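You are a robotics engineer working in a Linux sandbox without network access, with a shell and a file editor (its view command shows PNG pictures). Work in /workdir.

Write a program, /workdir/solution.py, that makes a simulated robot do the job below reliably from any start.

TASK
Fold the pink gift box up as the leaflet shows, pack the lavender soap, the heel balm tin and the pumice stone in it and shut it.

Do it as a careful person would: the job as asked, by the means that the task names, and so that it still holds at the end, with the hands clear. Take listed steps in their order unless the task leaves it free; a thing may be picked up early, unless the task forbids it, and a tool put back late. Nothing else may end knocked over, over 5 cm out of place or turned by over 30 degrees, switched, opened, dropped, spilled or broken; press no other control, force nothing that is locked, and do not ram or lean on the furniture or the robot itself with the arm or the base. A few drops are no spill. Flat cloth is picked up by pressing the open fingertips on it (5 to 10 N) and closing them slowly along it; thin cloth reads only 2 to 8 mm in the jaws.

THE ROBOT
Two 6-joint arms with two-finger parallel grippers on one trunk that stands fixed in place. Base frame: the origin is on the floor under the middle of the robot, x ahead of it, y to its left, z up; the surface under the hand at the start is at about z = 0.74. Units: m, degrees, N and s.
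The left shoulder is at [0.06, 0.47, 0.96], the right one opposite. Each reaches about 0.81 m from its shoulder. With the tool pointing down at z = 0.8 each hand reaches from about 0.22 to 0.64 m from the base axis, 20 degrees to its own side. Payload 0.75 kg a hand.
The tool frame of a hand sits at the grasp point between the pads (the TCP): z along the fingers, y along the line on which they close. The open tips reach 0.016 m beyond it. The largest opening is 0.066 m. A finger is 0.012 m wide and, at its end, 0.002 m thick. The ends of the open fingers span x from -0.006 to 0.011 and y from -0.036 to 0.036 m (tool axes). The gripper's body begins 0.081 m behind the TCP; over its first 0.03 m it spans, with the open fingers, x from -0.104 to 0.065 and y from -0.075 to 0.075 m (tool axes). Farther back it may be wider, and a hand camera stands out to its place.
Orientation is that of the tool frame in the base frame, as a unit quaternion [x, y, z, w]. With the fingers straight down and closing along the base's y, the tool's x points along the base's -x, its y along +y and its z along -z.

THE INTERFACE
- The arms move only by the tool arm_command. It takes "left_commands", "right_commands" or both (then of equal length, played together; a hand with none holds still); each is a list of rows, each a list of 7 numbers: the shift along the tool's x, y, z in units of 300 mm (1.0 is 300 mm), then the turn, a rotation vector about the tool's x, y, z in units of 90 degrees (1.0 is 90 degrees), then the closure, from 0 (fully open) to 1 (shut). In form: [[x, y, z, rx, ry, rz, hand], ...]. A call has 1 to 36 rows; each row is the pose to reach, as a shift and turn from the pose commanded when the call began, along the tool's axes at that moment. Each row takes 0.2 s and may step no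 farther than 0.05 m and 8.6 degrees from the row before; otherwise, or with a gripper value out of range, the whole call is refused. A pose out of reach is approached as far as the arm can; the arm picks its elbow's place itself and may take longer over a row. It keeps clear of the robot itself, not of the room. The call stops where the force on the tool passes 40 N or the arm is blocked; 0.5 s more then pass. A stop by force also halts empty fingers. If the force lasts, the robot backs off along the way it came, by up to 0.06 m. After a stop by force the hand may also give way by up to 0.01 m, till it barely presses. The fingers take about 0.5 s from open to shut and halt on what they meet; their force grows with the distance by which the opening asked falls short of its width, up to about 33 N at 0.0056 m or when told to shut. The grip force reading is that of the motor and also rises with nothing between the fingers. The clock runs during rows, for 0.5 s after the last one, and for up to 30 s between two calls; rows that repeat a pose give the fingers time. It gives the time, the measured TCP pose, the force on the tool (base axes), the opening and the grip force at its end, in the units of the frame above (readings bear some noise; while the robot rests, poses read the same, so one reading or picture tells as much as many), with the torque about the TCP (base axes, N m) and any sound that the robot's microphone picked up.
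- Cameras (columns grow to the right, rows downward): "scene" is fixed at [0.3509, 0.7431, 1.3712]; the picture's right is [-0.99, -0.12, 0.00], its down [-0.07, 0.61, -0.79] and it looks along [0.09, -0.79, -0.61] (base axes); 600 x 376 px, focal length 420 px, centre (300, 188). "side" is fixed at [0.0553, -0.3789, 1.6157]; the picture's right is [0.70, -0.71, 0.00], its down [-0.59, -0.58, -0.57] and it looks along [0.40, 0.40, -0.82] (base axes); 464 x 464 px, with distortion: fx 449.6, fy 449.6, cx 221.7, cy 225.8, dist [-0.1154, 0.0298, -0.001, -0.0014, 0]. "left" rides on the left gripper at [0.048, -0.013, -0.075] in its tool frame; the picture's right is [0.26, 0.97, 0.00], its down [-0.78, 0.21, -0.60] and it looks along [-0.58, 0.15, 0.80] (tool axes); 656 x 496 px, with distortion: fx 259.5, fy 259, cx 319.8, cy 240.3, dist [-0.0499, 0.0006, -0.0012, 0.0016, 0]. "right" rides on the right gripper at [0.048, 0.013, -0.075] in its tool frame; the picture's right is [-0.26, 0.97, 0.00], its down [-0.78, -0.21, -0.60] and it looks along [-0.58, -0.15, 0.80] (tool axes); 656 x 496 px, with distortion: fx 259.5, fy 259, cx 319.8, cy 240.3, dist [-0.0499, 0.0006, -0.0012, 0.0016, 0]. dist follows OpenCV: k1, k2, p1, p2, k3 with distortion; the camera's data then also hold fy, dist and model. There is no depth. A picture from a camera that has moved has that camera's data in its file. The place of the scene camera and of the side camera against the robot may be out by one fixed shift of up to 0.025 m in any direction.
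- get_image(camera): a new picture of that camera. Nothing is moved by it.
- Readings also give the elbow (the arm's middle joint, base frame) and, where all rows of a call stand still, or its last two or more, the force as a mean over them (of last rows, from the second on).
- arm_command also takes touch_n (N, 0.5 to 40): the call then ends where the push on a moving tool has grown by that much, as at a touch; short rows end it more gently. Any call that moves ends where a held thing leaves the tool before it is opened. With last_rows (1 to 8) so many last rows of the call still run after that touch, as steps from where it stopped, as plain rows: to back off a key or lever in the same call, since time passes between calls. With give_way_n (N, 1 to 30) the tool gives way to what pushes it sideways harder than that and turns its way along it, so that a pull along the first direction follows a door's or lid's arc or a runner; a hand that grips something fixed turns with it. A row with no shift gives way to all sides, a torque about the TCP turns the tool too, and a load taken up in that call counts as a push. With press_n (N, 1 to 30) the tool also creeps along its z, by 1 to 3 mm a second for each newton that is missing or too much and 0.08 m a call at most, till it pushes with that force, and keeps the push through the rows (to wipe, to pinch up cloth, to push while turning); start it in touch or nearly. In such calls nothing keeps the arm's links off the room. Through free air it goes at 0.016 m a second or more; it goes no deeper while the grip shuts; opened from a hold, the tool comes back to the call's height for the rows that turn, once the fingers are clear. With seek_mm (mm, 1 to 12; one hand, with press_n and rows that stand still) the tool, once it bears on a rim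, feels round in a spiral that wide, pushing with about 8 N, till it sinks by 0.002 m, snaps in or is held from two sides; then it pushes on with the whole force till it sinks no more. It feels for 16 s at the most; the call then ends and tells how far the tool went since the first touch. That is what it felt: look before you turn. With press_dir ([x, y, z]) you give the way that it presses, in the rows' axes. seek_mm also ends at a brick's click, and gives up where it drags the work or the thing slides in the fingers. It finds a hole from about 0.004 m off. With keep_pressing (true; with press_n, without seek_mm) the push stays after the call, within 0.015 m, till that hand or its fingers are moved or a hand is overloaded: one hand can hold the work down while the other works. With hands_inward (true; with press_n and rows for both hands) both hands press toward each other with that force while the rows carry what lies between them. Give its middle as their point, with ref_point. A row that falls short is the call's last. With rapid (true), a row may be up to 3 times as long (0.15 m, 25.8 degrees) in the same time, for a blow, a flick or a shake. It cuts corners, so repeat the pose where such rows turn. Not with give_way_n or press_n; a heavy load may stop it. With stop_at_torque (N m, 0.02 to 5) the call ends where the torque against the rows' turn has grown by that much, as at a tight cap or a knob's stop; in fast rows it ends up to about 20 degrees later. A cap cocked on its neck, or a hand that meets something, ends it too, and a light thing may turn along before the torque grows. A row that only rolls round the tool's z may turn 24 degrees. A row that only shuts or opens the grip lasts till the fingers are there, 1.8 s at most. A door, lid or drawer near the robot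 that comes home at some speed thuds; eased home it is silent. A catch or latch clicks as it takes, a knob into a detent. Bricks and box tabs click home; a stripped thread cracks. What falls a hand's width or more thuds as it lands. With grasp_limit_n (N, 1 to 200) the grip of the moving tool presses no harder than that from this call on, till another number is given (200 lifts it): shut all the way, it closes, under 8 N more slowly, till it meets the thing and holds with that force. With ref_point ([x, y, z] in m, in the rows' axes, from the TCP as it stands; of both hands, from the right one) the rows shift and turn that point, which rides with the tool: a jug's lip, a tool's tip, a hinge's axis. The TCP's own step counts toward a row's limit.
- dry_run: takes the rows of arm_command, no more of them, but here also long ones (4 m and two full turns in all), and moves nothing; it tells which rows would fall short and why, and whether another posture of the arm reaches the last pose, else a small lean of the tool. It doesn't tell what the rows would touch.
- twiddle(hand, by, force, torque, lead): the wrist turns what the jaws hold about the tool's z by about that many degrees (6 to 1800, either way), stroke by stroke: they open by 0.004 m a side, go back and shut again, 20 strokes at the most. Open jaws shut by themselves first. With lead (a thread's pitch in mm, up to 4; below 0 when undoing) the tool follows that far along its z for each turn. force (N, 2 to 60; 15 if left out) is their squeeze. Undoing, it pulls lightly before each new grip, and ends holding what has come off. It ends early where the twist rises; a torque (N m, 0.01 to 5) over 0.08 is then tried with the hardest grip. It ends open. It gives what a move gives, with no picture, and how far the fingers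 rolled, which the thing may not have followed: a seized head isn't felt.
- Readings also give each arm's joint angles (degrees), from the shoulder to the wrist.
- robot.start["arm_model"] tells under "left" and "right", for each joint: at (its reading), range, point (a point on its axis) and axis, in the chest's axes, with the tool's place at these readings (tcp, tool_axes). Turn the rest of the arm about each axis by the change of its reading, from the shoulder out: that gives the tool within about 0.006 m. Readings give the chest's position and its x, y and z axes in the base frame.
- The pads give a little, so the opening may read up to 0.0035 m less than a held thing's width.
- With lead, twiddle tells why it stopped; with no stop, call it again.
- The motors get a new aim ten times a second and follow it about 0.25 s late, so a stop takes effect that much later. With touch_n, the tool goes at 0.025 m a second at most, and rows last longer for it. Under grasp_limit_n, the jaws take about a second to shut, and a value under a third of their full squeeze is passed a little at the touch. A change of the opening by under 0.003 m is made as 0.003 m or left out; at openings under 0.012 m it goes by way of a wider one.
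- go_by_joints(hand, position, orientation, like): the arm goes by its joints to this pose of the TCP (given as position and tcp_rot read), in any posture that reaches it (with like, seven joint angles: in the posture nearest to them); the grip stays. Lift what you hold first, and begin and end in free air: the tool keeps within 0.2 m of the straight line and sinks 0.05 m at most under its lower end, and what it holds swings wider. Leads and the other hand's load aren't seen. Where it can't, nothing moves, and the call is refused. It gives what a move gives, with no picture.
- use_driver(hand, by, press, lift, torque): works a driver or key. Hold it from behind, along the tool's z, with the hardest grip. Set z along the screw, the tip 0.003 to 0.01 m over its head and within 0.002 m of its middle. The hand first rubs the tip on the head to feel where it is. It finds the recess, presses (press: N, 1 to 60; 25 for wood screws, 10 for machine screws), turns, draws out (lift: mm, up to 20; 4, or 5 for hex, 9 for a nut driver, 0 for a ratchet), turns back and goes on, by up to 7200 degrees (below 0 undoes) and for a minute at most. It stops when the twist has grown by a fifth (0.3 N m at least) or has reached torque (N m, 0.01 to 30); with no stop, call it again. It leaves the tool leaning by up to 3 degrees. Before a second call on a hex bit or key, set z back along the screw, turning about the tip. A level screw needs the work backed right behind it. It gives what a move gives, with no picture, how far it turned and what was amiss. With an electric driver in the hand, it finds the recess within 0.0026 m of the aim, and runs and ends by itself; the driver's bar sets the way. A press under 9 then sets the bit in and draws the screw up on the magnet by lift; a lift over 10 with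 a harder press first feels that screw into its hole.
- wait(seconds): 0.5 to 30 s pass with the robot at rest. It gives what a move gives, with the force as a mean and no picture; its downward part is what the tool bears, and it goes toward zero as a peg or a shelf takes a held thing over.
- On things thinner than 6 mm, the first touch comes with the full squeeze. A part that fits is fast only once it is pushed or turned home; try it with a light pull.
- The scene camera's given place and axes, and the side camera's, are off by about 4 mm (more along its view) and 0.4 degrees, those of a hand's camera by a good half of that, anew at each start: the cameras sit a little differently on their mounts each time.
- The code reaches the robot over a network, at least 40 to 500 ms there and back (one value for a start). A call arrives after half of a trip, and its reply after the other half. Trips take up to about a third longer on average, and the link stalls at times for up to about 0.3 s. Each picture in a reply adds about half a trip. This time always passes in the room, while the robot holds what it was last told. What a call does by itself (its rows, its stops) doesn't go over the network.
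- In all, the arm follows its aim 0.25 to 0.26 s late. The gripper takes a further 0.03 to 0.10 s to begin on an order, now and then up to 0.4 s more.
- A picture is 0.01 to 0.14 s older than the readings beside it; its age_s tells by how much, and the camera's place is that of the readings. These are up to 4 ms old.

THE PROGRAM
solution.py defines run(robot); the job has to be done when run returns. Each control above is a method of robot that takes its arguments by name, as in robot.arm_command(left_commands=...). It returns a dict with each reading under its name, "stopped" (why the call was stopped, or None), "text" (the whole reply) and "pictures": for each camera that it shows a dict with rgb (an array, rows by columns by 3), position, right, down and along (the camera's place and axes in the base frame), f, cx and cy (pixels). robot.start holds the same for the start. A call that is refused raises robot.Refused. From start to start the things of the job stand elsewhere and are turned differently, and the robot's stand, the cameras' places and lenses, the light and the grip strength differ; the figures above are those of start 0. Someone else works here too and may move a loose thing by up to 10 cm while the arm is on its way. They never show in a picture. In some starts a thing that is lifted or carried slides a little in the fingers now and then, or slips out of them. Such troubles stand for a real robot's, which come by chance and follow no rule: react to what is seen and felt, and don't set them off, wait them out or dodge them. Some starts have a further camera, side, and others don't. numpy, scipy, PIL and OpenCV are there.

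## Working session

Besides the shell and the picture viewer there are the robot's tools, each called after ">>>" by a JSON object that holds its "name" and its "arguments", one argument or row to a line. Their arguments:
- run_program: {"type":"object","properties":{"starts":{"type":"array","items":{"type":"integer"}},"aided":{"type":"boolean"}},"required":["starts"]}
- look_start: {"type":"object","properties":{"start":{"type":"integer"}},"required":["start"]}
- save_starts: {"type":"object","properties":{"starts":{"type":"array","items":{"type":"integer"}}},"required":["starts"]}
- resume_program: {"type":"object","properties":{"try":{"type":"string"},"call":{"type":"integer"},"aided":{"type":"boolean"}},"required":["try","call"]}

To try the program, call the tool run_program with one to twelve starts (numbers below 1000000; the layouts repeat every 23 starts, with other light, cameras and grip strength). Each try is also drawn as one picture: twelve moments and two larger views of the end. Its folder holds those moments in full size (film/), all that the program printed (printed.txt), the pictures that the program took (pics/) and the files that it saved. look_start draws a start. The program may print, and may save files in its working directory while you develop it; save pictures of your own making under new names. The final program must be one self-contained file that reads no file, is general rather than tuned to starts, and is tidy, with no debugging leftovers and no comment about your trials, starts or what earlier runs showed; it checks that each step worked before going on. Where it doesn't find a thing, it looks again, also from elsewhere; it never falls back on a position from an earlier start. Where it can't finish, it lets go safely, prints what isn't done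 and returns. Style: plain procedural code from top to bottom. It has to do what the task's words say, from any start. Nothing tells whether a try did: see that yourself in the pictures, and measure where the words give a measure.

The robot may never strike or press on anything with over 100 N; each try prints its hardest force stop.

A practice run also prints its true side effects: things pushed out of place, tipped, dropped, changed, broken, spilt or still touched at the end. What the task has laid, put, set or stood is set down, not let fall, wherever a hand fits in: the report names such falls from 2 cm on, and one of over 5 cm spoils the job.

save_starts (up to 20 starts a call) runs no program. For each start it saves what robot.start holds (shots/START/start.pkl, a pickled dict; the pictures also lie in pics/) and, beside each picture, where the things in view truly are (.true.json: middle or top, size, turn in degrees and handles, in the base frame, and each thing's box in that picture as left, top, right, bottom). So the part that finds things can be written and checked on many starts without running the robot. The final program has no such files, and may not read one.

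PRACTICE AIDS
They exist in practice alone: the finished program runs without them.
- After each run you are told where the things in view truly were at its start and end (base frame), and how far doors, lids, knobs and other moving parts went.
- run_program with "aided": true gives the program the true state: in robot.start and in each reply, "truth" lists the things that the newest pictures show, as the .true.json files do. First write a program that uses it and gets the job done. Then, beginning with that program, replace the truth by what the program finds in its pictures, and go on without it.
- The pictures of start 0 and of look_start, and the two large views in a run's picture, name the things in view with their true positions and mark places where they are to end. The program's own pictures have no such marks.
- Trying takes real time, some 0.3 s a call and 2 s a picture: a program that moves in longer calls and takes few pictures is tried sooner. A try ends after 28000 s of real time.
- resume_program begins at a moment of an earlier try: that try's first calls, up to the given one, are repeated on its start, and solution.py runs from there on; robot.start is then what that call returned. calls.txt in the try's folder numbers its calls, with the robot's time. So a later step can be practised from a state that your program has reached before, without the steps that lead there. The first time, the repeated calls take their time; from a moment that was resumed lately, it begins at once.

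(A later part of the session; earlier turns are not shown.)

>>> {"name": "resume_program", "arguments": {
  "try": "040_start5",
  "call": 239,
  "aided": true
}}

```text
start 5: the program ran to its end; ended at 551 s after 27 calls; force stops 0; side effects: none; picture: runs/043_start5/film.png
truly, at the start (base frame, m): pink gift box middle [0.349, 0.043, 0.741], turned -1.0 degrees; lavender soap middle [0.567, -0.251, 0.752], turned -123.0 degrees; pink gift box inside top [0.349, 0.045, 0.743], turned -1.0 degrees; heel balm tin middle [0.433, -0.281, 0.752], turned -121.0 degrees; pumice stone middle [0.312, -0.223, 0.751], turned -64.0 degrees; pink gift box front wall middle [0.347, -0.057, 0.741], turned to -0.0 degrees (shut 90.0, open 0.0); pink gift box wall top middle [0.346, -0.085, 0.741], turned to -0.0 degrees (shut 90.0, open 0.0); pink gift box right side middle [0.465, 0.041, 0.741], turned to 0.0 degrees (shut 90.0, open 0.0); pink gift box back wall middle [0.351, 0.144, 0.741], turned to -0.0 degrees (shut 90.0, open 0.0); pink gift box left side middle [0.233, 0.046, 0.741], turned to -0.0 degrees (shut 90.0, open 0.0); pink gift box inner wall middle [0.346, -0.112, 0.741], turned to 0.0 degrees (shut 90.0, open 0.0); pink gift box right front ear middle [0.462, -0.061, 0.741], turned to -0.0 degrees (shut 90.0, open 0.0); pink gift box left front ear middle [0.231, -0.057, 0.741], turned to -0.0 degrees (shut 90.0, open 0.0); pink gift box right back ear middle [0.466, 0.141, 0.741], turned to 0.0 degrees (shut 90.0, open 0.0); pink gift box left back ear middle [0.236, 0.146, 0.741], turned to 0.0 degrees (shut 90.0, open 0.0); pink gift box lid middle [0.353, 0.24, 0.741], turned to 0.0 degrees (shut 90.0, open 0.0)
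truly, at the end (base frame, m): pink gift box middle [0.396, 0.016, 0.741], turned -1.0 degrees; lavender soap middle [0.567, -0.251, 0.752], turned -123.0 degrees; pink gift box inside top [0.396, 0.018, 0.743], turned -1.0 degrees; heel balm tin middle [0.433, -0.281, 0.752], turned -121.0 degrees; pumice stone middle [0.312, -0.223, 0.751], turned -64.0 degrees; pink gift box lid flap middle [0.401, 0.303, 0.743], turned to 0.1 degrees (shut 90.0, open 0.0); pink gift box lid middle [0.399, 0.212, 0.743], turned to -0.9 degrees (shut 90.0, open 0.0); pink gift box wall top middle [0.394, -0.057, 0.79], turned to 79.6 degrees (shut 90.0, open 0.0); pink gift box left lid wing middle [0.294, 0.217, 0.746], turned to 11.0 degrees (shut 90.0, open 0.0); pink gift box front wall middle [0.394, -0.061, 0.766], turned to 89.5 degrees (shut 90.0, open 0.0); pink gift box right lid wing middle [0.505, 0.213, 0.743], turned to 1.2 degrees (shut 90.0, open 0.0); pink gift box inner wall middle [0.394, -0.054, 0.767], turned to 99.4 degrees (shut 90.0, open 0.0); pink gift box left front ear middle [0.332, -0.056, 0.766], turned to 89.6 degrees (shut 90.0, open 0.0); pink gift box right front ear middle [0.457, -0.058, 0.766], turned to 89.6 degrees (shut 90.0, open 0.0); pink gift box left back ear middle [0.332, 0.092, 0.766], turned to 85.8 degrees (shut 90.0, open 0.0); pink gift box back wall middle [0.397, 0.117, 0.742], turned to 1.1 degrees (shut 90.0, open 0.0)
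truly, parts that move: pink gift box front wall turns from 90 (shut) to 0 (open) degrees: -0 at the start, -0 to 91.3 on the way, 89.5 at the end; pink gift box wall top turns from 90 (shut) to 0 (open) degrees: -0 at the start, -0 to 98.1 on the way, 79.6 at the end; pink gift box right side turns from 90 (shut) to 0 (open) degrees: 0 at the start, 0 to 90.3 on the way, 88.8 at the end; pink gift box back wall turns from 90 (shut) to 0 (open) degrees: -0 at the start, -0 to 1.1 on the way, 1.1 at the end; pink gift box left side turns from 90 (shut) to 0 (open) degrees: -0 at the start, -0 to 90.3 on the way, 88.8 at the end; pink gift box inner wall turns from 90 (shut) to 0 (open) degrees: 0 at the start, 0 to 108.4 on the way, 99.4 at the end; pink gift box right front ear turns from 90 (shut) to 0 (open) degrees: -0 at the start, -0 to 100.1 on the way, 89.6 at the end; pink gift box left front ear turns from 90 (shut) to 0 (open) degrees: -0 at the start, -0 to 98.9 on the way, 89.6 at the end
```

```bash
cd /workdir && ./L 043_start5 170 lock_front | grep -v ' l tip' | tail -n +8 | head -28 | sed -E 's/ \[[0-9 -]+\]$//; s/lock_front r//'
```

```text
.250  tip [-3.7 -63.5 53.3] err [-3.6 4.2 2.1] F [3.5 4.8 0.8] w=58.0/1 fw=91 wt=57 iw=11 ns=83 fs=83 nfe=99 ffe=100
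.251  tip [-0.9 -66 51.1] err [-1 2.6 3.5] F [4 4.7 8.4] w=23.2/5 fw=91 wt=60 iw=20 ns=84 fs=84 nfe=99 ffe=99
.252  tip [-0.6 -69.1 38.7] err [-0.5 -0.3 -3.7] F [-2.5 -2.8 14.2] w=22.9/4 fw=88 wt=98 iw=29 ns=90 fs=90 nfe=90 ffe=90
.253  tip [-1.3 -58.4 26.7] err [-1.3 -0.5 -3] F [-4.6 -5.6 5.6] w=42.9/1 fw=88 wt=97 iw=25 ns=90 fs=90 nfe=90 ffe=90
 STOP 254 fold_front/lock_front stopped in row 4 (right hand): the held thing left the tool
.255  tip [-0.1 -62.8 18.9] err [-0 0.4 1.3] F [-5.2 -6.6 6.2] w=28.6/2 fw=88 wt=97 iw=52 ns=90 fs=90 nfe=90 ffe=90
.256  tip [1.1 -70.3 9.3] err [1.1 -1.2 2.6] F [-8.5 -12.2 8.1] w=11.2/18 fw=90 wt=69 iw=108 ns=88 fs=88 nfe=90 ffe=90
.257  tip [0.5 -71.4 8.6] err [0.5 0.6 -4] F [10.5 13.4 -5.6] w=9.0/33 fw=90 wt=72 iw=108 ns=88 fs=88 nfe=90 ffe=90
 TXT 258 fold_front/lock_front heard: click, click
.258  tip [0.1 -72.4 8.2] err [0.2 1.1 0.4] F [-3 -3.9 15.2] w=8.3/33 fw=90 wt=80 iw=101 ns=89 fs=89 nfe=90 ffe=90
.259  tip [0.6 -73.4 114.8] err [0.7 -0.4 -2.3] F [0.4 0.3 -2.8] w=40.2/0 fw=90 wt=80 iw=99 ns=89 fs=89 nfe=90 ffe=90
 2 survey [388.6 16.4 -1.5] err [-7.4 0.4 -0.5] 587/0.97 fw=90(90) wt=51(80) iw=100(99) ns=81(89) nw=0(11) fbe=94(85)
END t=549 real=86 fw=90 wt=80 iw=99 bw=1 lid=-1 flap=0 ns=89 nfe=90 nbe=86 nw=11 fs=89 ffe=90 fbe=85 fw=1 heel [52.2 -296.2 12] pumi [-70.2 -241.3 11] lave [185.4 -262.6 
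```

```bash
cd /workdir && ./mk 99 None "['']"
```

```text
(no output)
```

>>> {"name": "run_program", "arguments": {
  "starts": [1,2,5,13,20,7],
  "aided": true
}}

```text
start 1: the program ran to its end; ended at 1078 s after 590 calls; force stops 0; side effects: none; picture: runs/044_start1/film.png
truly, at the start (base frame, m): pink gift box middle [0.392, 0.056, 0.741], turned -21.0 degrees; lavender soap middle [0.556, -0.244, 0.752], turned -85.0 degrees; pink gift box inside top [0.393, 0.058, 0.743], turned -21.0 degrees; heel balm tin middle [0.44, -0.279, 0.752], turned -56.0 degrees; pumice stone middle [0.351, -0.256, 0.751], turned -71.0 degrees; pink gift box left side middle [0.284, 0.097, 0.741], turned to 0.0 degrees (shut 90.0, open 0.0); pink gift box front wall middle [0.356, -0.038, 0.741], turned to -0.0 degrees (shut 90.0, open 0.0); pink gift box left front ear middle [0.248, 0.001, 0.741], turned to -0.0 degrees (shut 90.0, open 0.0); pink gift box wall top middle [0.347, -0.064, 0.741], turned to -0.0 degrees (shut 90.0, open 0.0); pink gift box back wall middle [0.428, 0.15, 0.741], turned to -0.0 degrees (shut 90.0, open 0.0); pink gift box left back ear middle [0.32, 0.191, 0.741], turned to 0.0 degrees (shut 90.0, open 0.0); pink gift box inner wall middle [0.337, -0.089, 0.741], turned to 0.0 degrees (shut 90.0, open 0.0); pink gift box right side middle [0.501, 0.015, 0.741], turned to 0.0 degrees (shut 90.0, open 0.0); pink gift box right front ear middle [0.464, -0.081, 0.741], turned to -0.0 degrees (shut 90.0, open 0.0); pink gift box right back ear middle [0.536, 0.108, 0.741], turned to 0.0 degrees (shut 90.0, open 0.0); pink gift box lid middle [0.462, 0.239, 0.741], turned to 0.0 degrees (shut 90.0, open 0.0)
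truly, at the end (base frame, m): pink gift box middle [0.369, -0.04, 0.741], turned 1.0 degrees; lavender soap middle [0.365, -0.007, 0.755], turned -1.0 degrees; pink gift box inside top [0.369, -0.038, 0.743], turned 1.0 degrees; heel balm tin middle [0.322, -0.06, 0.755], turned -53.0 degrees; pumice stone middle [0.41, -0.062, 0.754], turned 2.0 degrees; pink gift box wall top middle [0.37, -0.113, 0.79], turned to 80.1 degrees (shut 90.0, open 0.0); pink gift box front wall middle [0.37, -0.116, 0.766], turned to 89.5 degrees (shut 90.0, open 0.0); pink gift box lid flap middle [0.37, -0.105, 0.77], turned to 87.2 degrees (shut 90.0, open 0.0); pink gift box inner wall middle [0.37, -0.109, 0.767], turned to 99.0 degrees (shut 90.0, open 0.0); pink gift box right front ear middle [0.432, -0.112, 0.766], turned to 89.6 degrees (shut 90.0, open 0.0); pink gift box left front ear middle [0.307, -0.114, 0.766], turned to 89.6 degrees (shut 90.0, open 0.0); pink gift box lid middle [0.369, -0.032, 0.79], turned to 92.4 degrees (shut 90.0, open 0.0); pink gift box right lid wing middle [0.454, -0.035, 0.772], turned to 97.7 degrees (shut 90.0, open 0.0); pink gift box left lid wing middle [0.284, -0.036, 0.772], turned to 97.6 degrees (shut 90.0, open 0.0); pink gift box right side middle [0.461, -0.039, 0.766], turned to 89.6 degrees (shut 90.0, open 0.0); pink gift box left side middle [0.277, -0.041, 0.766], turned to 89.6 degrees (shut 90.0, open 0.0)
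truly, parts that move: pink gift box left side turns from 90 (shut) to 0 (open) degrees: 0 at the start, 0 to 147.8 on the way, 89.6 at the end; pink gift box front wall turns from 90 (shut) to 0 (open) degrees: -0 at the start, -1.6 to 90.6 on the way, 89.5 at the end; pink gift box left front ear turns from 90 (shut) to 0 (open) degrees: -0 at the start, -32.6 to 148.4 on the way, 89.6 at the end; pink gift box wall top turns from 90 (shut) to 0 (open) degrees: -0 at the start, -0.2 to 96.9 on the way, 80.1 at the end; pink gift box back wall turns from 90 (shut) to 0 (open) degrees: -0 at the start, -0.2 to 90.5 on the way, 90.5 at the end; pink gift box left back ear turns from 90 (shut) to 0 (open) degrees: 0 at the start, -32.5 to 147.8 on the way, 90 at the end; pink gift box inner wall turns from 90 (shut) to 0 (open) degrees: 0 at the start, 0 to 108.7 on the way, 99 at the end; pink gift box right side turns from 90 (shut) to 0 (open) degrees: 0 at the start, 0 to 144.8 on the way, 89.6 at the end
The box is folded, packed and shut.

start 2: the program ran to its end; ended at 890 s after 494 calls; force stops 0; side effects: none; picture: runs/044_start2/film.png
truly, at the start (base frame, m): pink gift box middle [0.39, -0.015, 0.741], turned 21.0 degrees; lavender soap middle [0.524, -0.271, 0.752], turned -115.0 degrees; pink gift box inside top [0.389, -0.014, 0.743], turned 21.0 degrees; heel balm tin middle [0.438, -0.27, 0.752], turned -107.0 degrees; pumice stone middle [0.342, -0.262, 0.751], turned -119.0 degrees; pink gift box left back ear middle [0.246, 0.038, 0.741], turned to 0.0 degrees (shut 90.0, open 0.0); pink gift box left side middle [0.281, -0.056, 0.741], turned to 0.0 degrees (shut 90.0, open 0.0); pink gift box back wall middle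 [0.354, 0.079, 0.741], turned to -0.0 degrees (shut 90.0, open 0.0); pink gift box left lid wing middle [0.221, 0.134, 0.741], turned to 0.0 degrees (shut 90.0, open 0.0); pink gift box lid middle [0.32, 0.168, 0.741], turned to -0.0 degrees (shut 90.0, open 0.0); pink gift box left front ear middle [0.318, -0.152, 0.741], turned to -0.0 degrees (shut 90.0, open 0.0); pink gift box front wall middle [0.425, -0.11, 0.741], turned to -0.0 degrees (shut 90.0, open 0.0); pink gift box right back ear middle [0.462, 0.119, 0.741], turned to 0.0 degrees (shut 90.0, open 0.0); pink gift box wall top middle [0.435, -0.135, 0.741], turned to -0.0 degrees (shut 90.0, open 0.0); pink gift box right side middle [0.498, 0.025, 0.741], turned to 0.0 degrees (shut 90.0, open 0.0); pink gift box inner wall middle [0.444, -0.16, 0.741], turned to -0.0 degrees (shut 90.0, open 0.0)
truly, at the end (base frame, m): pink gift box middle [0.381, -0.037, 0.741], turned 1.0 degrees; lavender soap middle [0.378, -0.003, 0.755], turned 2.0 degrees; pink gift box inside top [0.381, -0.035, 0.743], turned 1.0 degrees; heel balm tin middle [0.337, -0.058, 0.755], turned -106.0 degrees; pumice stone middle [0.42, -0.058, 0.754], turned -6.0 degrees; pink gift box wall top middle [0.382, -0.11, 0.79], turned to 80.5 degrees (shut 90.0, open 0.0); pink gift box front wall middle [0.382, -0.113, 0.766], turned to 89.5 degrees (shut 90.0, open 0.0); pink gift box lid flap middle [0.382, -0.102, 0.77], turned to 87.0 degrees (shut 90.0, open 0.0); pink gift box inner wall middle [0.382, -0.106, 0.767], turned to 98.5 degrees (shut 90.0, open 0.0); pink gift box left front ear middle [0.32, -0.111, 0.766], turned to 89.6 degrees (shut 90.0, open 0.0); pink gift box lid middle [0.381, -0.029, 0.789], turned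 to 92.6 degrees (shut 90.0, open 0.0); pink gift box right lid wing middle [0.465, -0.031, 0.771], turned to 98.0 degrees (shut 90.0, open 0.0); pink gift box left lid wing middle [0.295, -0.034, 0.771], turned to 93.4 degrees (shut 90.0, open 0.0); pink gift box right side middle [0.473, -0.035, 0.766], turned to 89.6 degrees (shut 90.0, open 0.0); pink gift box left side middle [0.29, -0.038, 0.766], turned to 89.9 degrees (shut 90.0, open 0.0); pink gift box back wall middle [0.38, 0.041, 0.766], turned to 87.4 degrees (shut 90.0, open 0.0)
truly, parts that move: pink gift box left back ear turns from 90 (shut) to 0 (open) degrees: 0 at the start, -27.9 to 148.3 on the way, 90 at the end; pink gift box left side turns from 90 (shut) to 0 (open) degrees: 0 at the start, 0 to 146.6 on the way, 89.9 at the end; pink gift box back wall turns from 90 (shut) to 0 (open) degrees: -0 at the start, -1.9 to 90.5 on the way, 87.4 at the end; pink gift box left lid wing turns from 90 (shut) to 0 (open) degrees: 0 at the start, 0 to 158.9 on the way, 93.4 at the end; pink gift box lid turns from 90 (shut) to 0 (open) degrees: -0 at the start, -1.1 to 92.6 on the way, 92.6 at the end; pink gift box left front ear turns from 90 (shut) to 0 (open) degrees: -0 at the start, -27.9 to 148 on the way, 89.6 at the end; pink gift box front wall turns from 90 (shut) to 0 (open) degrees: -0 at the start, -2.1 to 90.9 on the way, 89.5 at the end; pink gift box right back ear turns from 90 (shut) to 0 (open) degrees: 0 at the start, -13.4 to 146.2 on the way, 90 at the end
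The box is folded, packed and shut.

start 5: the program ran to its end; ended at 1017 s after 503 calls; force stops 0; side effects: gift box lid is still touched; picture: runs/044_start5/film.png
truly, at the start (base frame, m): pink gift box middle [0.349, 0.043, 0.741], turned -1.0 degrees; lavender soap middle [0.567, -0.251, 0.752], turned -123.0 degrees; pink gift box inside top [0.349, 0.045, 0.743], turned -1.0 degrees; heel balm tin middle [0.433, -0.281, 0.752], turned -121.0 degrees; pumice stone middle [0.312, -0.223, 0.751], turned -64.0 degrees; pink gift box front wall middle [0.347, -0.057, 0.741], turned to -0.0 degrees (shut 90.0, open 0.0); pink gift box wall top middle [0.346, -0.085, 0.741], turned to -0.0 degrees (shut 90.0, open 0.0); pink gift box right side middle [0.465, 0.041, 0.741], turned to 0.0 degrees (shut 90.0, open 0.0); pink gift box back wall middle [0.351, 0.144, 0.741], turned to -0.0 degrees (shut 90.0, open 0.0); pink gift box left side middle [0.233, 0.046, 0.741], turned to -0.0 degrees (shut 90.0, open 0.0); pink gift box inner wall middle [0.346, -0.112, 0.741], turned to 0.0 degrees (shut 90.0, open 0.0); pink gift box right front ear middle [0.462, -0.061, 0.741], turned to -0.0 degrees (shut 90.0, open 0.0); pink gift box left front ear middle [0.231, -0.057, 0.741], turned to -0.0 degrees (shut 90.0, open 0.0); pink gift box right back ear middle [0.466, 0.141, 0.741], turned to 0.0 degrees (shut 90.0, open 0.0); pink gift box left back ear middle [0.236, 0.146, 0.741], turned to 0.0 degrees (shut 90.0, open 0.0); pink gift box lid middle [0.353, 0.24, 0.741], turned to 0.0 degrees (shut 90.0, open 0.0)
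truly, at the end (base frame, m): pink gift box middle [0.391, -0.047, 0.741], turned 0.0 degrees; lavender soap middle [0.389, -0.013, 0.755], turned 0.0 degrees; pink gift box inside top [0.391, -0.046, 0.743], turned 0.0 degrees; heel balm tin middle [0.343, -0.066, 0.755], turned -122.0 degrees; pumice stone middle [0.432, -0.068, 0.754], turned -2.0 degrees; pink gift box left lid wing middle [0.304, -0.048, 0.792], turned to 91.5 degrees (shut 90.0, open 0.0); pink gift box left side middle [0.299, -0.048, 0.766], turned to 89.8 degrees (shut 90.0, open 0.0); pink gift box lid middle [0.391, -0.04, 0.809], turned to 74.4 degrees (shut 90.0, open 0.0); pink gift box left back ear middle [0.326, 0.026, 0.766], turned to 89.7 degrees (shut 90.0, open 0.0); pink gift box left front ear middle [0.329, -0.121, 0.766], turned to 89.6 degrees (shut 90.0, open 0.0); pink gift box lid flap middle [0.391, -0.113, 0.808], turned to 94.4 degrees (shut 90.0, open 0.0); pink gift box wall top middle [0.391, -0.121, 0.789], turned to 95.0 degrees (shut 90.0, open 0.0); pink gift box inner wall middle [0.391, -0.117, 0.765], turned to 84.1 degrees (shut 90.0, open 0.0); pink gift box back wall middle [0.391, 0.029, 0.766], turned to 90.2 degrees (shut 90.0, open 0.0); pink gift box front wall middle [0.391, -0.124, 0.766], turned to 89.4 degrees (shut 90.0, open 0.0); pink gift box right front ear middle [0.453, -0.121, 0.766], turned to 89.6 degrees (shut 90.0, open 0.0)
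truly, parts that move: pink gift box front wall turns from 90 (shut) to 0 (open) degrees: -0 at the start, -1.6 to 90.7 on the way, 89.4 at the end; pink gift box wall top turns from 90 (shut) to 0 (open) degrees: -0 at the start, -0.2 to 97.5 on the way, 95 at the end; pink gift box right side turns from 90 (shut) to 0 (open) degrees: 0 at the start, 0 to 146.6 on the way, 90.1 at the end; pink gift box back wall turns from 90 (shut) to 0 (open) degrees: -0 at the start, -2 to 90.5 on the way, 90.2 at the end; pink gift box left side turns from 90 (shut) to 0 (open) degrees: -0 at the start, -0 to 147.1 on the way, 89.8 at the end; pink gift box inner wall turns from 90 (shut) to 0 (open) degrees: 0 at the start, 0 to 109.9 on the way, 84.1 at the end; pink gift box right front ear turns from 90 (shut) to 0 (open) degrees: -0 at the start, -27.9 to 146.3 on the way, 89.6 at the end; pink gift box left front ear turns from 90 (shut) to 0 (open) degrees: -0 at the start, -29.4 to 148.2 on the way, 89.6 at the end
shutting the lid: the fingers missed the card
Backing off: the robot refused: row 1 steps farther than a row can; nothing moved
Backing off: the robot refused: row 1 steps farther than a row can; nothing moved
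Stopped at: the robot refused: row 1 steps farther than a row can; nothing moved. Not done: shutting the box

start 13: the program ran to its end; ended at 1200 s after 647 calls; force stops 4, the hardest at 46 N; side effects: none; picture: runs/044_start13/film.png
truly, at the start (base frame, m): pink gift box middle [0.475, -0.033, 0.741], turned 7.0 degrees; lavender soap middle [0.549, -0.254, 0.752], turned -112.0 degrees; pink gift box inside top [0.475, -0.032, 0.743], turned 7.0 degrees; heel balm tin middle [0.441, -0.303, 0.752], turned -92.0 degrees; pumice stone middle [0.304, -0.288, 0.751], turned -97.0 degrees; pink gift box left back ear middle [0.349, 0.053, 0.741], turned to 0.0 degrees (shut 90.0, open 0.0); pink gift box left side middle [0.36, -0.047, 0.741], turned to 0.0 degrees (shut 90.0, open 0.0); pink gift box left lid wing middle [0.347, 0.152, 0.741], turned to 0.0 degrees (shut 90.0, open 0.0); pink gift box left front ear middle [0.372, -0.148, 0.741], turned to -0.0 degrees (shut 90.0, open 0.0); pink gift box back wall middle [0.464, 0.067, 0.741], turned to -0.0 degrees (shut 90.0, open 0.0); pink gift box lid middle [0.452, 0.162, 0.741], turned to 0.0 degrees (shut 90.0, open 0.0); pink gift box inner wall middle [0.493, -0.187, 0.741], turned to 0.0 degrees (shut 90.0, open 0.0); pink gift box front wall middle [0.487, -0.133, 0.741], turned to -0.0 degrees (shut 90.0, open 0.0); pink gift box wall top middle [0.49, -0.161, 0.741], turned to -0.0 degrees (shut 90.0, open 0.0); pink gift box lid flap middle [0.442, 0.252, 0.741], turned to 0.0 degrees (shut 90.0, open 0.0); pink gift box right back ear middle [0.578, 0.08, 0.741], turned to 0.0 degrees (shut 90.0, open 0.0)
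truly, at the end (base frame, m): pink gift box middle [0.384, -0.046, 0.742], turned 0.0 degrees; lavender soap middle [0.384, 0.002, 0.755], turned 3.0 degrees; pink gift box inside top [0.384, -0.045, 0.743], turned 0.0 degrees; heel balm tin middle [0.341, -0.059, 0.755], turned -90.0 degrees; pumice stone middle [0.429, -0.056, 0.754], turned 3.0 degrees; pink gift box wall top middle [0.384, -0.12, 0.789], turned to 94.9 degrees (shut 90.0, open 0.0); pink gift box lid flap middle [0.384, 0.006, 0.933], turned to -16.2 degrees (shut 90.0, open 0.0); pink gift box front wall middle [0.384, -0.123, 0.766], turned to 89.4 degrees (shut 90.0, open 0.0); pink gift box inner wall middle [0.384, -0.116, 0.765], turned to 84.2 degrees (shut 90.0, open 0.0); pink gift box left front ear middle [0.322, -0.12, 0.766], turned to 89.6 degrees (shut 90.0, open 0.0); pink gift box right front ear middle [0.447, -0.119, 0.766], turned to 89.6 degrees (shut 90.0, open 0.0); pink gift box lid middle [0.384, 0.033, 0.846], turned to 58.6 degrees (shut 90.0, open 0.0); pink gift box left lid wing middle [0.296, 0.015, 0.843], turned to 89.4 degrees (shut 90.0, open 0.0); pink gift box right lid wing middle [0.469, 0.016, 0.843], turned to 94.5 degrees (shut 90.0, open 0.0); pink gift box left side middle [0.292, -0.047, 0.766], turned to 89.8 degrees (shut 90.0, open 0.0); pink gift box right side middle [0.475, -0.046, 0.766], turned to 89.9 degrees (shut 90.0, open 0.0)
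truly, parts that move: pink gift box left back ear turns from 90 (shut) to 0 (open) degrees: 0 at the start, -30.4 to 147.8 on the way, 88.3 at the end; pink gift box left side turns from 90 (shut) to 0 (open) degrees: 0 at the start, 0 to 147.3 on the way, 89.8 at the end; pink gift box left lid wing turns from 90 (shut) to 0 (open) degrees: 0 at the start, 0 to 157.1 on the way, 89.4 at the end; pink gift box left front ear turns from 90 (shut) to 0 (open) degrees: -0 at the start, -30.5 to 147.8 on the way, 89.6 at the end; pink gift box back wall turns from 90 (shut) to 0 (open) degrees: -0 at the start, -0.3 to 90.5 on the way, 70.7 at the end; pink gift box lid turns from 90 (shut) to 0 (open) degrees: 0 at the start, -1.5 to 95.7 on the way, 58.6 at the end; pink gift box inner wall turns from 90 (shut) to 0 (open) degrees: 0 at the start, 0 to 106.3 on the way, 84.2 at the end; pink gift box front wall turns from 90 (shut) to 0 (open) degrees: -0 at the start, -2 to 90.8 on the way, 89.4 at the end
shutting the lid: stopped in row 8 (left hand): the force on the tool passed its limit at 40 N (the readings are from after the stop); the commanded pose is now the measured one
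shutting the lid: stopped in row 8 (left hand): the force on the tool passed its limit at 46 N (the readings are from after the stop); the commanded pose is now the measured one
shutting the lid: stopped in row 8 (left hand): the force on the tool passed its limit at 45 N (the readings are from after the stop); the commanded pose is now the measured one
shutting the lid: stopped in row 8 (left hand): the force on the tool passed its limit at 41 N (the readings are from after the stop); the commanded pose is now the measured one
Stopped at: shutting the lid. Not done: shutting the box

start 20: the program ran to its end; ended at 1118 s after 571 calls; force stops 1, the hardest at 40 N; side effects: gift box lid is still touched; picture: runs/044_start20/film.png
truly, at the start (base frame, m): pink gift box middle [0.411, 0.039, 0.741], turned 36.0 degrees; lavender soap middle [0.55, -0.282, 0.752], turned -72.0 degrees; pink gift box inside top [0.41, 0.04, 0.743], turned 36.0 degrees; heel balm tin middle [0.464, -0.224, 0.752], turned -123.0 degrees; pumice stone middle [0.335, -0.326, 0.751], turned -126.0 degrees; pink gift box left side middle [0.318, -0.03, 0.741], turned to 0.0 degrees (shut 90.0, open 0.0); pink gift box back wall middle [0.352, 0.12, 0.741], turned to -0.0 degrees (shut 90.0, open 0.0); pink gift box left back ear middle [0.259, 0.051, 0.741], turned to 0.0 degrees (shut 90.0, open 0.0); pink gift box front wall middle [0.471, -0.042, 0.741], turned to -0.0 degrees (shut 90.0, open 0.0); pink gift box left front ear middle [0.379, -0.112, 0.741], turned to -0.0 degrees (shut 90.0, open 0.0); pink gift box wall top middle [0.487, -0.064, 0.741], turned to -0.0 degrees (shut 90.0, open 0.0); pink gift box right side middle [0.505, 0.107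, 0.741], turned to 0.0 degrees (shut 90.0, open 0.0); pink gift box lid middle [0.295, 0.197, 0.741], turned to -0.0 degrees (shut 90.0, open 0.0); pink gift box left lid wing middle [0.209, 0.137, 0.741], turned to 0.0 degrees (shut 90.0, open 0.0); pink gift box right back ear middle [0.445, 0.188, 0.741], turned to 0.0 degrees (shut 90.0, open 0.0); pink gift box inner wall middle [0.503, -0.086, 0.741], turned to -0.0 degrees (shut 90.0, open 0.0)
truly, at the end (base frame, m): pink gift box middle [0.393, -0.044, 0.741], turned 4.0 degrees; lavender soap middle [0.39, -0.008, 0.755], turned 3.0 degrees; pink gift box inside top [0.393, -0.042, 0.743], turned 4.0 degrees; heel balm tin middle [0.348, -0.062, 0.755], turned -119.0 degrees; pumice stone middle [0.433, -0.061, 0.754], turned -175.0 degrees; pink gift box left lid wing middle [0.307, -0.05, 0.792], turned to 90.8 degrees (shut 90.0, open 0.0); pink gift box left side middle [0.302, -0.05, 0.766], turned to 89.7 degrees (shut 90.0, open 0.0); pink gift box lid middle [0.393, -0.037, 0.809], turned to 74.0 degrees (shut 90.0, open 0.0); pink gift box left front ear middle [0.336, -0.121, 0.766], turned to 89.6 degrees (shut 90.0, open 0.0); pink gift box left back ear middle [0.324, 0.025, 0.766], turned to 90.0 degrees (shut 90.0, open 0.0); pink gift box lid flap middle [0.398, -0.109, 0.808], turned to 94.8 degrees (shut 90.0, open 0.0); pink gift box wall top middle [0.398, -0.117, 0.789], turned to 95.0 degrees (shut 90.0, open 0.0); pink gift box inner wall middle [0.398, -0.113, 0.765], turned to 84.1 degrees (shut 90.0, open 0.0); pink gift box front wall middle [0.398, -0.12, 0.766], turned to 89.4 degrees (shut 90.0, open 0.0); pink gift box back wall middle [0.388, 0.032, 0.766], turned to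 90.5 degrees (shut 90.0, open 0.0); pink gift box right lid wing middle [0.477, -0.039, 0.792], turned to 99.2 degrees (shut 90.0, open 0.0)
truly, parts that move: pink gift box left side turns from 90 (shut) to 0 (open) degrees: 0 at the start, 0 to 144.6 on the way, 89.7 at the end; pink gift box back wall turns from 90 (shut) to 0 (open) degrees: -0 at the start, -2.7 to 90.5 on the way, 90.5 at the end; pink gift box left back ear turns from 90 (shut) to 0 (open) degrees: 0 at the start, -23.6 to 148 on the way, 90 at the end; pink gift box front wall turns from 90 (shut) to 0 (open) degrees: -0 at the start, -4 to 91.2 on the way, 89.4 at the end; pink gift box left front ear turns from 90 (shut) to 0 (open) degrees: -0 at the start, -23.6 to 147.8 on the way, 89.6 at the end; pink gift box wall top turns from 90 (shut) to 0 (open) degrees: -0 at the start, -0 to 98.8 on the way, 95 at the end; pink gift box right side turns from 90 (shut) to 0 (open) degrees: 0 at the start, 0 to 145.6 on the way, 90.1 at the end; pink gift box lid turns from 90 (shut) to 0 (open) degrees: -0 at the start, -1.1 to 78.9 on the way, 74 at the end
shutting the lid: stopped in row 8 (left hand): the force on the tool passed its limit at 40 N (the readings are from after the stop); the commanded pose is now the measured one
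shutting the lid: the fingers missed the card
Backing off: the robot refused: row 1 steps farther than a row can; nothing moved
Backing off: the robot refused: row 1 steps farther than a row can; nothing moved
Stopped at: the robot refused: row 1 steps farther than a row can; nothing moved. Not done: shutting the box

start 7: the program ran to its end; ended at 732 s after 363 calls; force stops 2, the hardest at 46 N; side effects: none; picture: runs/044_start7/film.png
truly, at the start (base frame, m): pink gift box middle [0.394, 0.012, 0.741], turned 8.0 degrees; lavender soap middle [0.531, -0.369, 0.752], turned -59.0 degrees; pink gift box inside top [0.394, 0.014, 0.743], turned 8.0 degrees; heel balm tin middle [0.338, -0.222, 0.752], turned -80.0 degrees; pumice stone middle [0.458, -0.264, 0.751], turned -67.0 degrees; pink gift box left side middle [0.28, -0.003, 0.741], turned to 0.0 degrees (shut 90.0, open 0.0); pink gift box left back ear middle [0.267, 0.096, 0.741], turned to 0.0 degrees (shut 90.0, open 0.0); pink gift box left front ear middle [0.293, -0.104, 0.741], turned to -0.0 degrees (shut 90.0, open 0.0); pink gift box back wall middle [0.381, 0.112, 0.741], turned to -0.0 degrees (shut 90.0, open 0.0); pink gift box front wall middle [0.408, -0.088, 0.741], turned to -0.0 degrees (shut 90.0, open 0.0); pink gift box left lid wing middle [0.264, 0.196, 0.741], turned to 0.0 degrees (shut 90.0, open 0.0); pink gift box wall top middle [0.411, -0.115, 0.741], turned to -0.0 degrees (shut 90.0, open 0.0); pink gift box lid middle [0.369, 0.207, 0.741], turned to 0.0 degrees (shut 90.0, open 0.0); pink gift box inner wall middle [0.415, -0.141, 0.741], turned to 0.0 degrees (shut 90.0, open 0.0); pink gift box right side middle [0.509, 0.027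, 0.741], turned to 0.0 degrees (shut 90.0, open 0.0); pink gift box right back ear middle [0.496, 0.127, 0.741], turned to 0.0 degrees (shut 90.0, open 0.0)
truly, at the end (base frame, m): pink gift box middle [0.394, 0.015, 0.741], turned 0.0 degrees; lavender soap middle [0.531, -0.369, 0.752], turned -59.0 degrees; pink gift box inside top [0.394, 0.017, 0.743], turned 0.0 degrees; heel balm tin middle [0.338, -0.222, 0.752], turned -80.0 degrees; pumice stone middle [0.458, -0.264, 0.751], turned -67.0 degrees; pink gift box lid middle [0.395, 0.211, 0.741], turned to -0.0 degrees (shut 90.0, open 0.0); pink gift box lid flap middle [0.396, 0.302, 0.742], turned to 0.0 degrees (shut 90.0, open 0.0); pink gift box wall top middle [0.394, -0.059, 0.79], turned to 84.4 degrees (shut 90.0, open 0.0); pink gift box left lid wing middle [0.29, 0.215, 0.742], turned to 1.3 degrees (shut 90.0, open 0.0); pink gift box front wall middle [0.394, -0.062, 0.766], turned to 89.4 degrees (shut 90.0, open 0.0); pink gift box inner wall middle [0.394, -0.055, 0.767], turned to 94.7 degrees (shut 90.0, open 0.0); pink gift box right lid wing middle [0.501, 0.214, 0.742], turned to 1.2 degrees (shut 90.0, open 0.0); pink gift box left front ear middle [0.332, -0.058, 0.766], turned to 89.6 degrees (shut 90.0, open 0.0); pink gift box right front ear middle [0.457, -0.059, 0.766], turned to 89.6 degrees (shut 90.0, open 0.0); pink gift box left back ear middle [0.33, 0.09, 0.765], turned to 85.9 degrees (shut 90.0, open 0.0); pink gift box back wall middle [0.395, 0.116, 0.741], turned to 0.0 degrees (shut 90.0, open 0.0)
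truly, parts that move: pink gift box left side turns from 90 (shut) to 0 (open) degrees: 0 at the start, 0 to 149 on the way, 89.9 at the end; pink gift box left back ear turns from 90 (shut) to 0 (open) degrees: 0 at the start, -37.5 to 148.6 on the way, 85.9 at the end; pink gift box left front ear turns from 90 (shut) to 0 (open) degrees: -0 at the start, -37.6 to 147.7 on the way, 89.6 at the end; pink gift box back wall turns from 90 (shut) to 0 (open) degrees: -0 at the start, -1.5 to 4.9 on the way, 0 at the end; pink gift box front wall turns from 90 (shut) to 0 (open) degrees: -0 at the start, -1.3 to 90.6 on the way, 89.4 at the end; pink gift box left lid wing turns from 90 (shut) to 0 (open) degrees: 0 at the start, 0 to 3.7 on the way, 1.3 at the end; pink gift box wall top turns from 90 (shut) to 0 (open) degrees: -0 at the start, -0.3 to 97.4 on the way, 84.4 at the end; pink gift box lid turns from 90 (shut) to 0 (open) degrees: 0 at the start, -0.1 to 1.6 on the way, -0 at the end
locking the inner wall: stopped in row 2 (right hand): the force on the tool passed its limit at 46 N (the readings are from after the stop); the commanded pose is now the measured one
locking the inner wall: stopped in row 2 (right hand): the force on the tool passed its limit at 41 N (the readings are from after the stop); the commanded pose is now the measured one
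Stopped at: locking the inner wall. Not done: folding the front wall, folding the lid, packing the gifts, shutting the box
```

View /workdir/runs/044_start1/film.png

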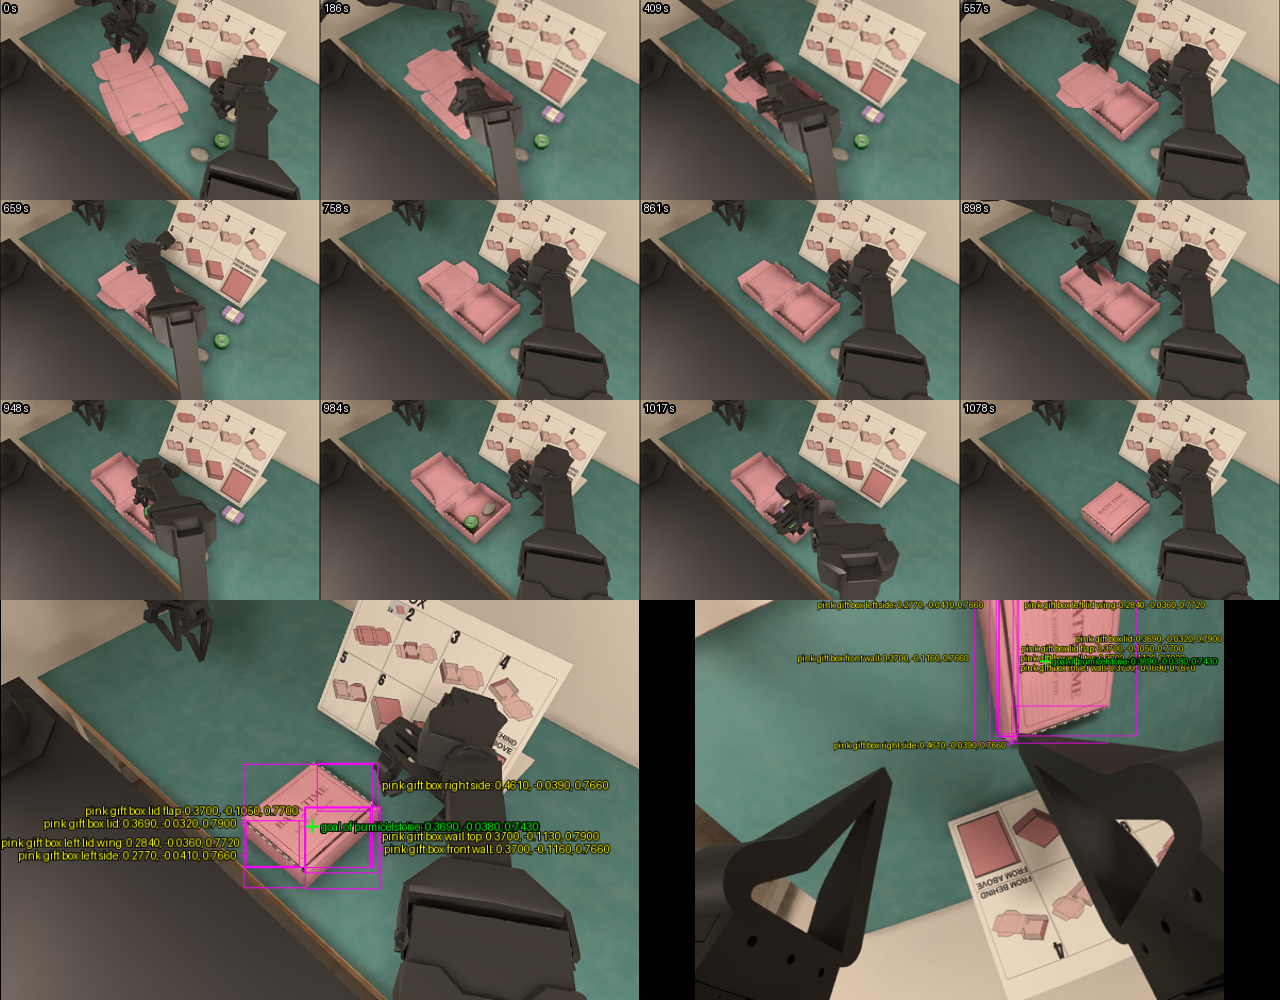

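```bash
cd /workdir && for s in 2 5; do ./L 044_start$s 170 'shut' | awk '/^===/{n++} n==1' | awk '/^S20/,0' | head -22 | sed -E 's/ \[[0-9 -]+\]$//; s/ w=[0-9.\/]+//; s/shut //; s/tip //' | cut -c1-135; done
```

```text
S20 call 468 t=824 real=1415 shutting the lid
 62 pinch [378.7 -40.7 1.1] err [-4.3 -2.7 0.1] 295/0.94 nw=71(94) fbe=91(84)
.472 pinch r [-94.1 -11.9 41.5] err [-2.6 -1.8 -0.5] F [-2.9 -3.1 3.5] bw=17 lid=-1 flap=70 nw=94 fw=99
.475 r [-92.3 -10 40.3] err [-0.7 -0 -1.7] F [-2.5 -3.1 14.9] bw=17 lid=-1 flap=70 nw=94 fw=99
 63 [378.4 -39.9 1.2] err [-3.6 -0.9 0.2] 373/0.99 iw=105(99) bw=19(17) lid=-3(-1) nw=71(94) fbe=91(84)
.478 swing l [-0.1 288.9 111] err [-0 -0.5 -1.3] F [0.7 -0.8 3] bw=17 lid=-1 flap=70 nw=94 fw=99
.480 l [0.3 12.8 150.8] err [0.2 -0.5 0.1] F [-5.1 9.2 0.2] bw=90 lid=33 flap=70 nw=94 fw=99
.481 r [-91.8 -95.3 111.5] err [-0.3 -0.4 -1.2] F [3.2 3.1 -4] bw=90 lid=32 flap=70 nw=94 fw=99
.482 swing r [-1.2 -190.5 150.4] err [-1.2 -0.5 0.3] F [-5.2 -0.5 0.8] bw=90 lid=32 flap=70 nw=94 fw=99
.483 l [-0.3 -28.1 104.8] err [-0.3 -0.4 -2.8] F [-5.2 8.2 2.9] bw=90 lid=62 flap=70 nw=94 fw=99
.484 r [-0.3 -93.4 110.3] err [-0.3 -1.5 0.7] F [-4 -2.9 2.9] bw=90 lid=62 flap=70 nw=94 fw=99
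.485 l [-1.1 -31.7 103] err [-1.1 -2.1 -1.2] F [-4.9 8.7 2.4] bw=90 lid=71 flap=96 nw=94 fw=99
.485 r [-0.2 -60.1 84.5] err [-0.2 0.7 1.2] F [-3.6 -4.9 4.1] bw=90 lid=71 flap=96 nw=94 fw=99
.486 l [-1.7 -39.6 76] err [-1.6 -0.5 -1.8] F [-6.3 8.6 3.2] bw=90 lid=82 flap=92 nw=94 fw=98
.486 r [-1.2 -62.5 65.3] err [-1.2 4.8 3.5] F [1.9 1.3 2.7] bw=90 lid=82 flap=92 nw=94 fw=98
.487 l [-1.8 -40 70.8] err [-1.8 -0.5 -5] F [-2.4 4.8 4] bw=90 lid=85 flap=92 nw=93 fw=98
.487 r [0.5 -130.2 110.5] err [0.4 0.2 -0.5] F [3.9 1.8 -4.8] bw=90 lid=85 flap=92 nw=93 fw=98
.488 l [-3.6 -39.3 47.2] err [-3.6 2.3 -6.6] F [-3.5 6.3 20.2] bw=90 lid=92 flap=88 nw=93 fw=98
 held bw=90 lid=92 flap=88 nw=93 fw=98
.490 lift l [-2.5 -42.4 152.3] err [-2.5 -0.6 -1.6] F [0 0.9 -5] bw=90 lid=93 flap=87 nw=93 fw=98
 64 survey [378.5 -37.8 0.6] err [-2.5 -0.8 -0.4] 652/0.99 iw=105(98) bw=86(87) lid=91(93) nfe=84(90) nw=73(93)
!! The box is folded, packed and shut.
S20 call 466 t=929 real=1500 shutting the lid
 63 pinch [379.1 -36.1 -0.2] err [-6.9 4.9 -0.2] 431/0.99 wt=53(80) nfe=82(90) nw=78(92) fbe=94(85)
.470 pinch r [-93 -12.1 41.2] err [-1.5 -2.1 -0.8] F [-1.4 -3 3.5] bw=18 lid=-1 flap=67 nw=92 fw=94
.473 r [-91.5 -10.1 41.2] err [0.1 -0.1 -0.8] F [-2.7 -3.7 14.1] bw=18 lid=-1 flap=67 nw=92 fw=94
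 64 [378.8 -38.5 -0.4] err [-6.2 3.5 -0.4] 418/1.00 wt=53(80) bw=20(18) lid=-4(-1) ns=83(90) nfe=82(90) nw=77(92) fbe=94(85)
.476 swing l [0.5 288.9 113.8] err [0.5 -0.5 1.5] F [1.4 -0.9 3.5] bw=18 lid=-1 flap=67 nw=92 fw=94
.478 l [-1.4 12.5 151] err [-1.3 -0.7 0.2] F [-5.3 8 0.7] bw=90 lid=32 flap=67 nw=92 fw=94
.479 r [-92 -91.9 114.4] err [-1.1 0.3 1.7] F [3.4 3.7 -4.9] bw=90 lid=32 flap=67 nw=92 fw=94
.480 swing r [-0.1 -190 151.8] err [-0 -0 1.8] F [-5.1 -1 0.8] bw=90 lid=32 flap=67 nw=92 fw=94
.481 l [-2.1 -28.2 105.2] err [-2 -0.5 -2.5] F [-5.6 8 2.7] bw=90 lid=61 flap=67 nw=92 fw=94
.482 r [-1.8 -92.5 109.3] err [-1.7 -0.6 -0.3] F [-3.7 -3.4 2.8] bw=90 lid=61 flap=67 nw=92 fw=94
.483 l [-2 -33.3 104.9] err [-2.1 -3.6 0.8] F [-1.6 2 1.6] bw=90 lid=70 flap=94 nw=92 fw=94
.483 r [-0.7 -59.3 85.2] err [-0.7 1.5 1.8] F [-4.1 -5.3 3.2] bw=90 lid=70 flap=94 nw=92 fw=94
.484 l [-1.4 -43.5 86.6] err [-1.5 -4.1 8.7] F [-7.3 12 11.2] bw=90 lid=73 flap=95 nw=92 fw=94
.484 r [0.5 -64.5 64.4] err [0.5 2.9 2.5] F [0.7 -0.4 3.7] bw=90 lid=73 flap=95 nw=92 fw=94
.485 l [-0.4 -44.7 86.3] err [-0.5 -4.9 10.3] F [-4.1 8.2 13.7] bw=90 lid=73 flap=95 nw=92 fw=94
.485 r [-0.3 -130.4 111.4] err [-0.3 0 0.5] F [4.6 2.3 -4] bw=90 lid=73 flap=95 nw=92 fw=94
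.486 l [2.8 -51.5 84.7] err [2.3 -8.9 30.5] F [-6.7 9.9 35.3] bw=90 lid=74 flap=95 nw=92 fw=94
 held bw=90 lid=74 flap=95 nw=92 fw=94
.488 lift l [-0.4 -44.2 153.9] err [-0.3 -2.3 -0] F [-0.2 -0.5 -3.8] bw=90 lid=79 flap=89 nw=92 fw=94
 65 survey [383.2 -44.6 -0.3] err [-5.8 1.4 -0.3] 418/0.97 wt=53(95) iw=100(84) bw=85(90) lid=80(79) ns=83(90) nfe=82(90) nw=77(92)
 66 pinch [382 -42.8 -0] err [-7 3.2 -0] 346/0.98 wt=53(95) iw=100(84) nfe=82(90) nw=79(92)
```

```bash
cd /workdir && cat > S <<'E'
#!/bin/bash
# ./S dir step regex [width] : compact view of one step
./L $1 220 "$3" | awk '/^===/{n++} n==1' | awk -v s="^S$2 " '$0 ~ s {p=1; print; next} /^S[0-9]/ {p=0} p' | sed -E "s/ ($3) / /; s/ tip / /; s/ err / /; s/ F / /; s/lock_front|fold_front\///g" | cut -c1-${4:-140}
E
chmod +x S; for s in 1 5 20 13; do echo $s; ./S 044_start$s 20 shut 200| grep -E '^\.|STOP' | sed -n '2p;4p;8p;10p;12p;14,15p' | sed -E 's/ w=[0-9.\/]+//; s/ nw=.* fw=[0-9]+//'; done; ./S 044_start7 9 lock_front 150 | grep -v ' l \[' | sed -n '8,22p' | sed -E 's/ ns=.*//'
```

```text
1
.571 r [-92.6 -9.9 41.3] [-1.1 0.1 -0.7] [-1.1 -1.3 12.3] bw=18 lid=-1 flap=69 [369 -43 1]
.576 l [-1 12 151.6] [-1 -1.3 0.8] [-5.7 8.3 0] bw=90 lid=33 flap=69 [369 -43 1]
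.580 r [-0.1 -91.6 111.1] [-0.1 0.3 1.4] [-3.6 -3.1 3.5] bw=90 lid=62 flap=69 [369 -45 0]
.581 r [-0.1 -59.5 85] [-0.2 1.3 1.6] [-4.5 -5.1 3.7] bw=90 lid=71 flap=94 [369 -42 1]
.582 r [-1.3 -61.8 65] [-1.3 5.5 3.2] [1.2 1 2.6] bw=90 lid=83 flap=92 [369 -39 1]
.583 r [-0.1 -129.1 111.5] [-0.1 1.3 0.6] [5.1 2.4 -3.7] bw=90 lid=86 flap=91 [369 -39 1]
.584 l [-4.2 -41.4 48] [-4.2 0.3 -5.8] [-1.1 3.2 23] bw=90 lid=92 flap=88 [369 -39 1]
5
.473 r [-91.5 -10.1 41.2] [0.1 -0.1 -0.8] [-2.7 -3.7 14.1] bw=18 lid=-1 flap=67 [385 -42 0]
.478 l [-1.4 12.5 151] [-1.3 -0.7 0.2] [-5.3 8 0.7] bw=90 lid=32 flap=67 [385 -42 0]
.482 r [-1.8 -92.5 109.3] [-1.7 -0.6 -0.3] [-3.7 -3.4 2.8] bw=90 lid=61 flap=67 [384 -43 0]
.483 r [-0.7 -59.3 85.2] [-0.7 1.5 1.8] [-4.1 -5.3 3.2] bw=90 lid=70 flap=94 [384 -40 0]
.484 r [0.5 -64.5 64.4] [0.5 2.9 2.5] [0.7 -0.4 3.7] bw=90 lid=73 flap=95 [384 -36 0]
.485 r [-0.3 -130.4 111.4] [-0.3 0 0.5] [4.6 2.3 -4] bw=90 lid=73 flap=95 [385 -37 0]
.486 l [2.8 -51.5 84.7] [2.3 -8.9 30.5] [-6.7 9.9 35.3] bw=90 lid=74 flap=95 [388 -44 0]
20
.539 r [-91.7 -9.5 41.9] [-0.2 0.5 -0] [-0.4 1.3 5.7] bw=17 lid=-1 flap=68 [388 -38 1]
.544 l [-1.5 11.6 153] [-1.4 -1.7 2.2] [-4.8 7.6 0.9] bw=90 lid=32 flap=68 [388 -38 2]
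.548 r [-0.9 -92.9 108.7] [-0.8 -1 -1] [-5.4 -3.5 2.3] bw=90 lid=62 flap=68 [388 -39 2]
.549 r [0.4 -58.7 84.4] [0.4 2.1 1.1] [-4.7 -5.1 2.6] bw=90 lid=71 flap=92 [387 -35 2]
.550 r [1.6 -63.5 64] [1.5 3.9 2.2] [2.1 -0.9 2.4] bw=90 lid=73 flap=96 [387 -32 2]
.551 r [0.4 -129.2 110.6] [0.5 1.2 -0.4] [5.6 2.5 -4] bw=90 lid=73 flap=95 [388 -34 2]
 STOP 552 shut_lid/shut stopped in row 8 (left hand): the force on the tool passed its limit at 40 N
13
.508 r [-91.1 -9.6 40.6] [0.4 0.3 -1.4] [-1 -3.6 12.9] bw=18 lid=-1 flap=66 [379 -39 1]
.513 l [0.8 12.4 152.1] [0.8 -0.8 1.3] [-5.2 8.1 0.8] bw=90 lid=33 flap=66 [379 -38 1]
.517 r [-1.5 -92.4 110.6] [-1.4 -0.5 1.1] [-5 -3.2 2] bw=90 lid=61 flap=66 [379 -40 1]
.518 r [-1.7 -57.8 84] [-1.7 3 0.7] [-5.1 -5.6 3.3] bw=90 lid=72 flap=92 [378 -34 1]
.519 r [0.8 -62.9 64.7] [0.7 4.5 3] [2.1 -1.5 3.1] bw=90 lid=73 flap=95 [380 -32 1]
.520 r [-2.3 -128.5 107.8] [-2.2 1.9 -3.3] [5.4 2.1 -4.2] bw=90 lid=74 flap=95 [380 -33 1]
 STOP 521 shut_lid/shut stopped in row 8 (left hand): the force on the tool passed its limit at 40 N
.243 r [-2.2 -59.4 27.1] [-2.1 -1.5 -2.6] [-3.9 -5 5.4] w=43.4/1 fw=87 wt=92 iw=30
.244 r [-1.1 -63.3 19.1] [-1.1 -0.1 1.5] [-5.4 -7.7 6] w=29.1/2 fw=88 wt=97 iw=50
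.245 r [1.9 -72.7 11] [1.8 -3.6 4.2] [-5.1 -8.4 8.2] w=8.5/25 fw=90 wt=71 iw=109
.246 r [2 -72.8 10.9] [1.8 0.6 3.2] [6.6 8 11.4] w=8.3/25 fw=90 wt=71 iw=109
.247 r [2 -73.4 10.4] [2 -0 3] [-3.3 -7.6 25.8] w=9.1/27 fw=90 wt=77 iw=103
 TXT 248  heard: click, click
.248 r [1.9 -73.9 9.9] [1.9 -0.6 2.8] [-6 -10 29.9] w=10.2/30 fw=90 wt=80 iw=101
 STOP 249  stopped in row 2 (right hand): the force on the tool passed its limit at 46 N
!! locking the inner wall: stopped in row 2 (right hand): the force on the tool passed its limit at 46 N
 32 survey [388.8 19.4 -0.7] [-0.2 2.4 0.3] 543/0.99 fw=90(90) wt=48(80) iw=33(99)
 33 pin [388.7 19.6 -0.6] [-0.3 2.6 0.4] 369/0.94 wt=47(80) iw=33(99)
.265 swing r [0.9 -102.5 130.6] [0.8 0.3 1.7] [-4.6 -2.5 1.3] w=65.9/0 fw=90 wt=80 iw=99
.266 r [-0.8 -53.4 52.2] [-0.7 0.1 -1.1] [-4.7 -4.7 2.1] w=57.0/0 fw=90 wt=80 iw=99
.267 r [-5.8 -72.3 35.3] [-5.6 -3.2 -12.2] [5.3 7.4 -1.5] w=22.4/2 fw=90 wt=80 iw=99
.268 r [-8.4 -71.1 27] [-8.1 -1.9 -15.4] [0.4 3.2 6.3] w=20.6/2 fw=90 wt=80 iw=99
```

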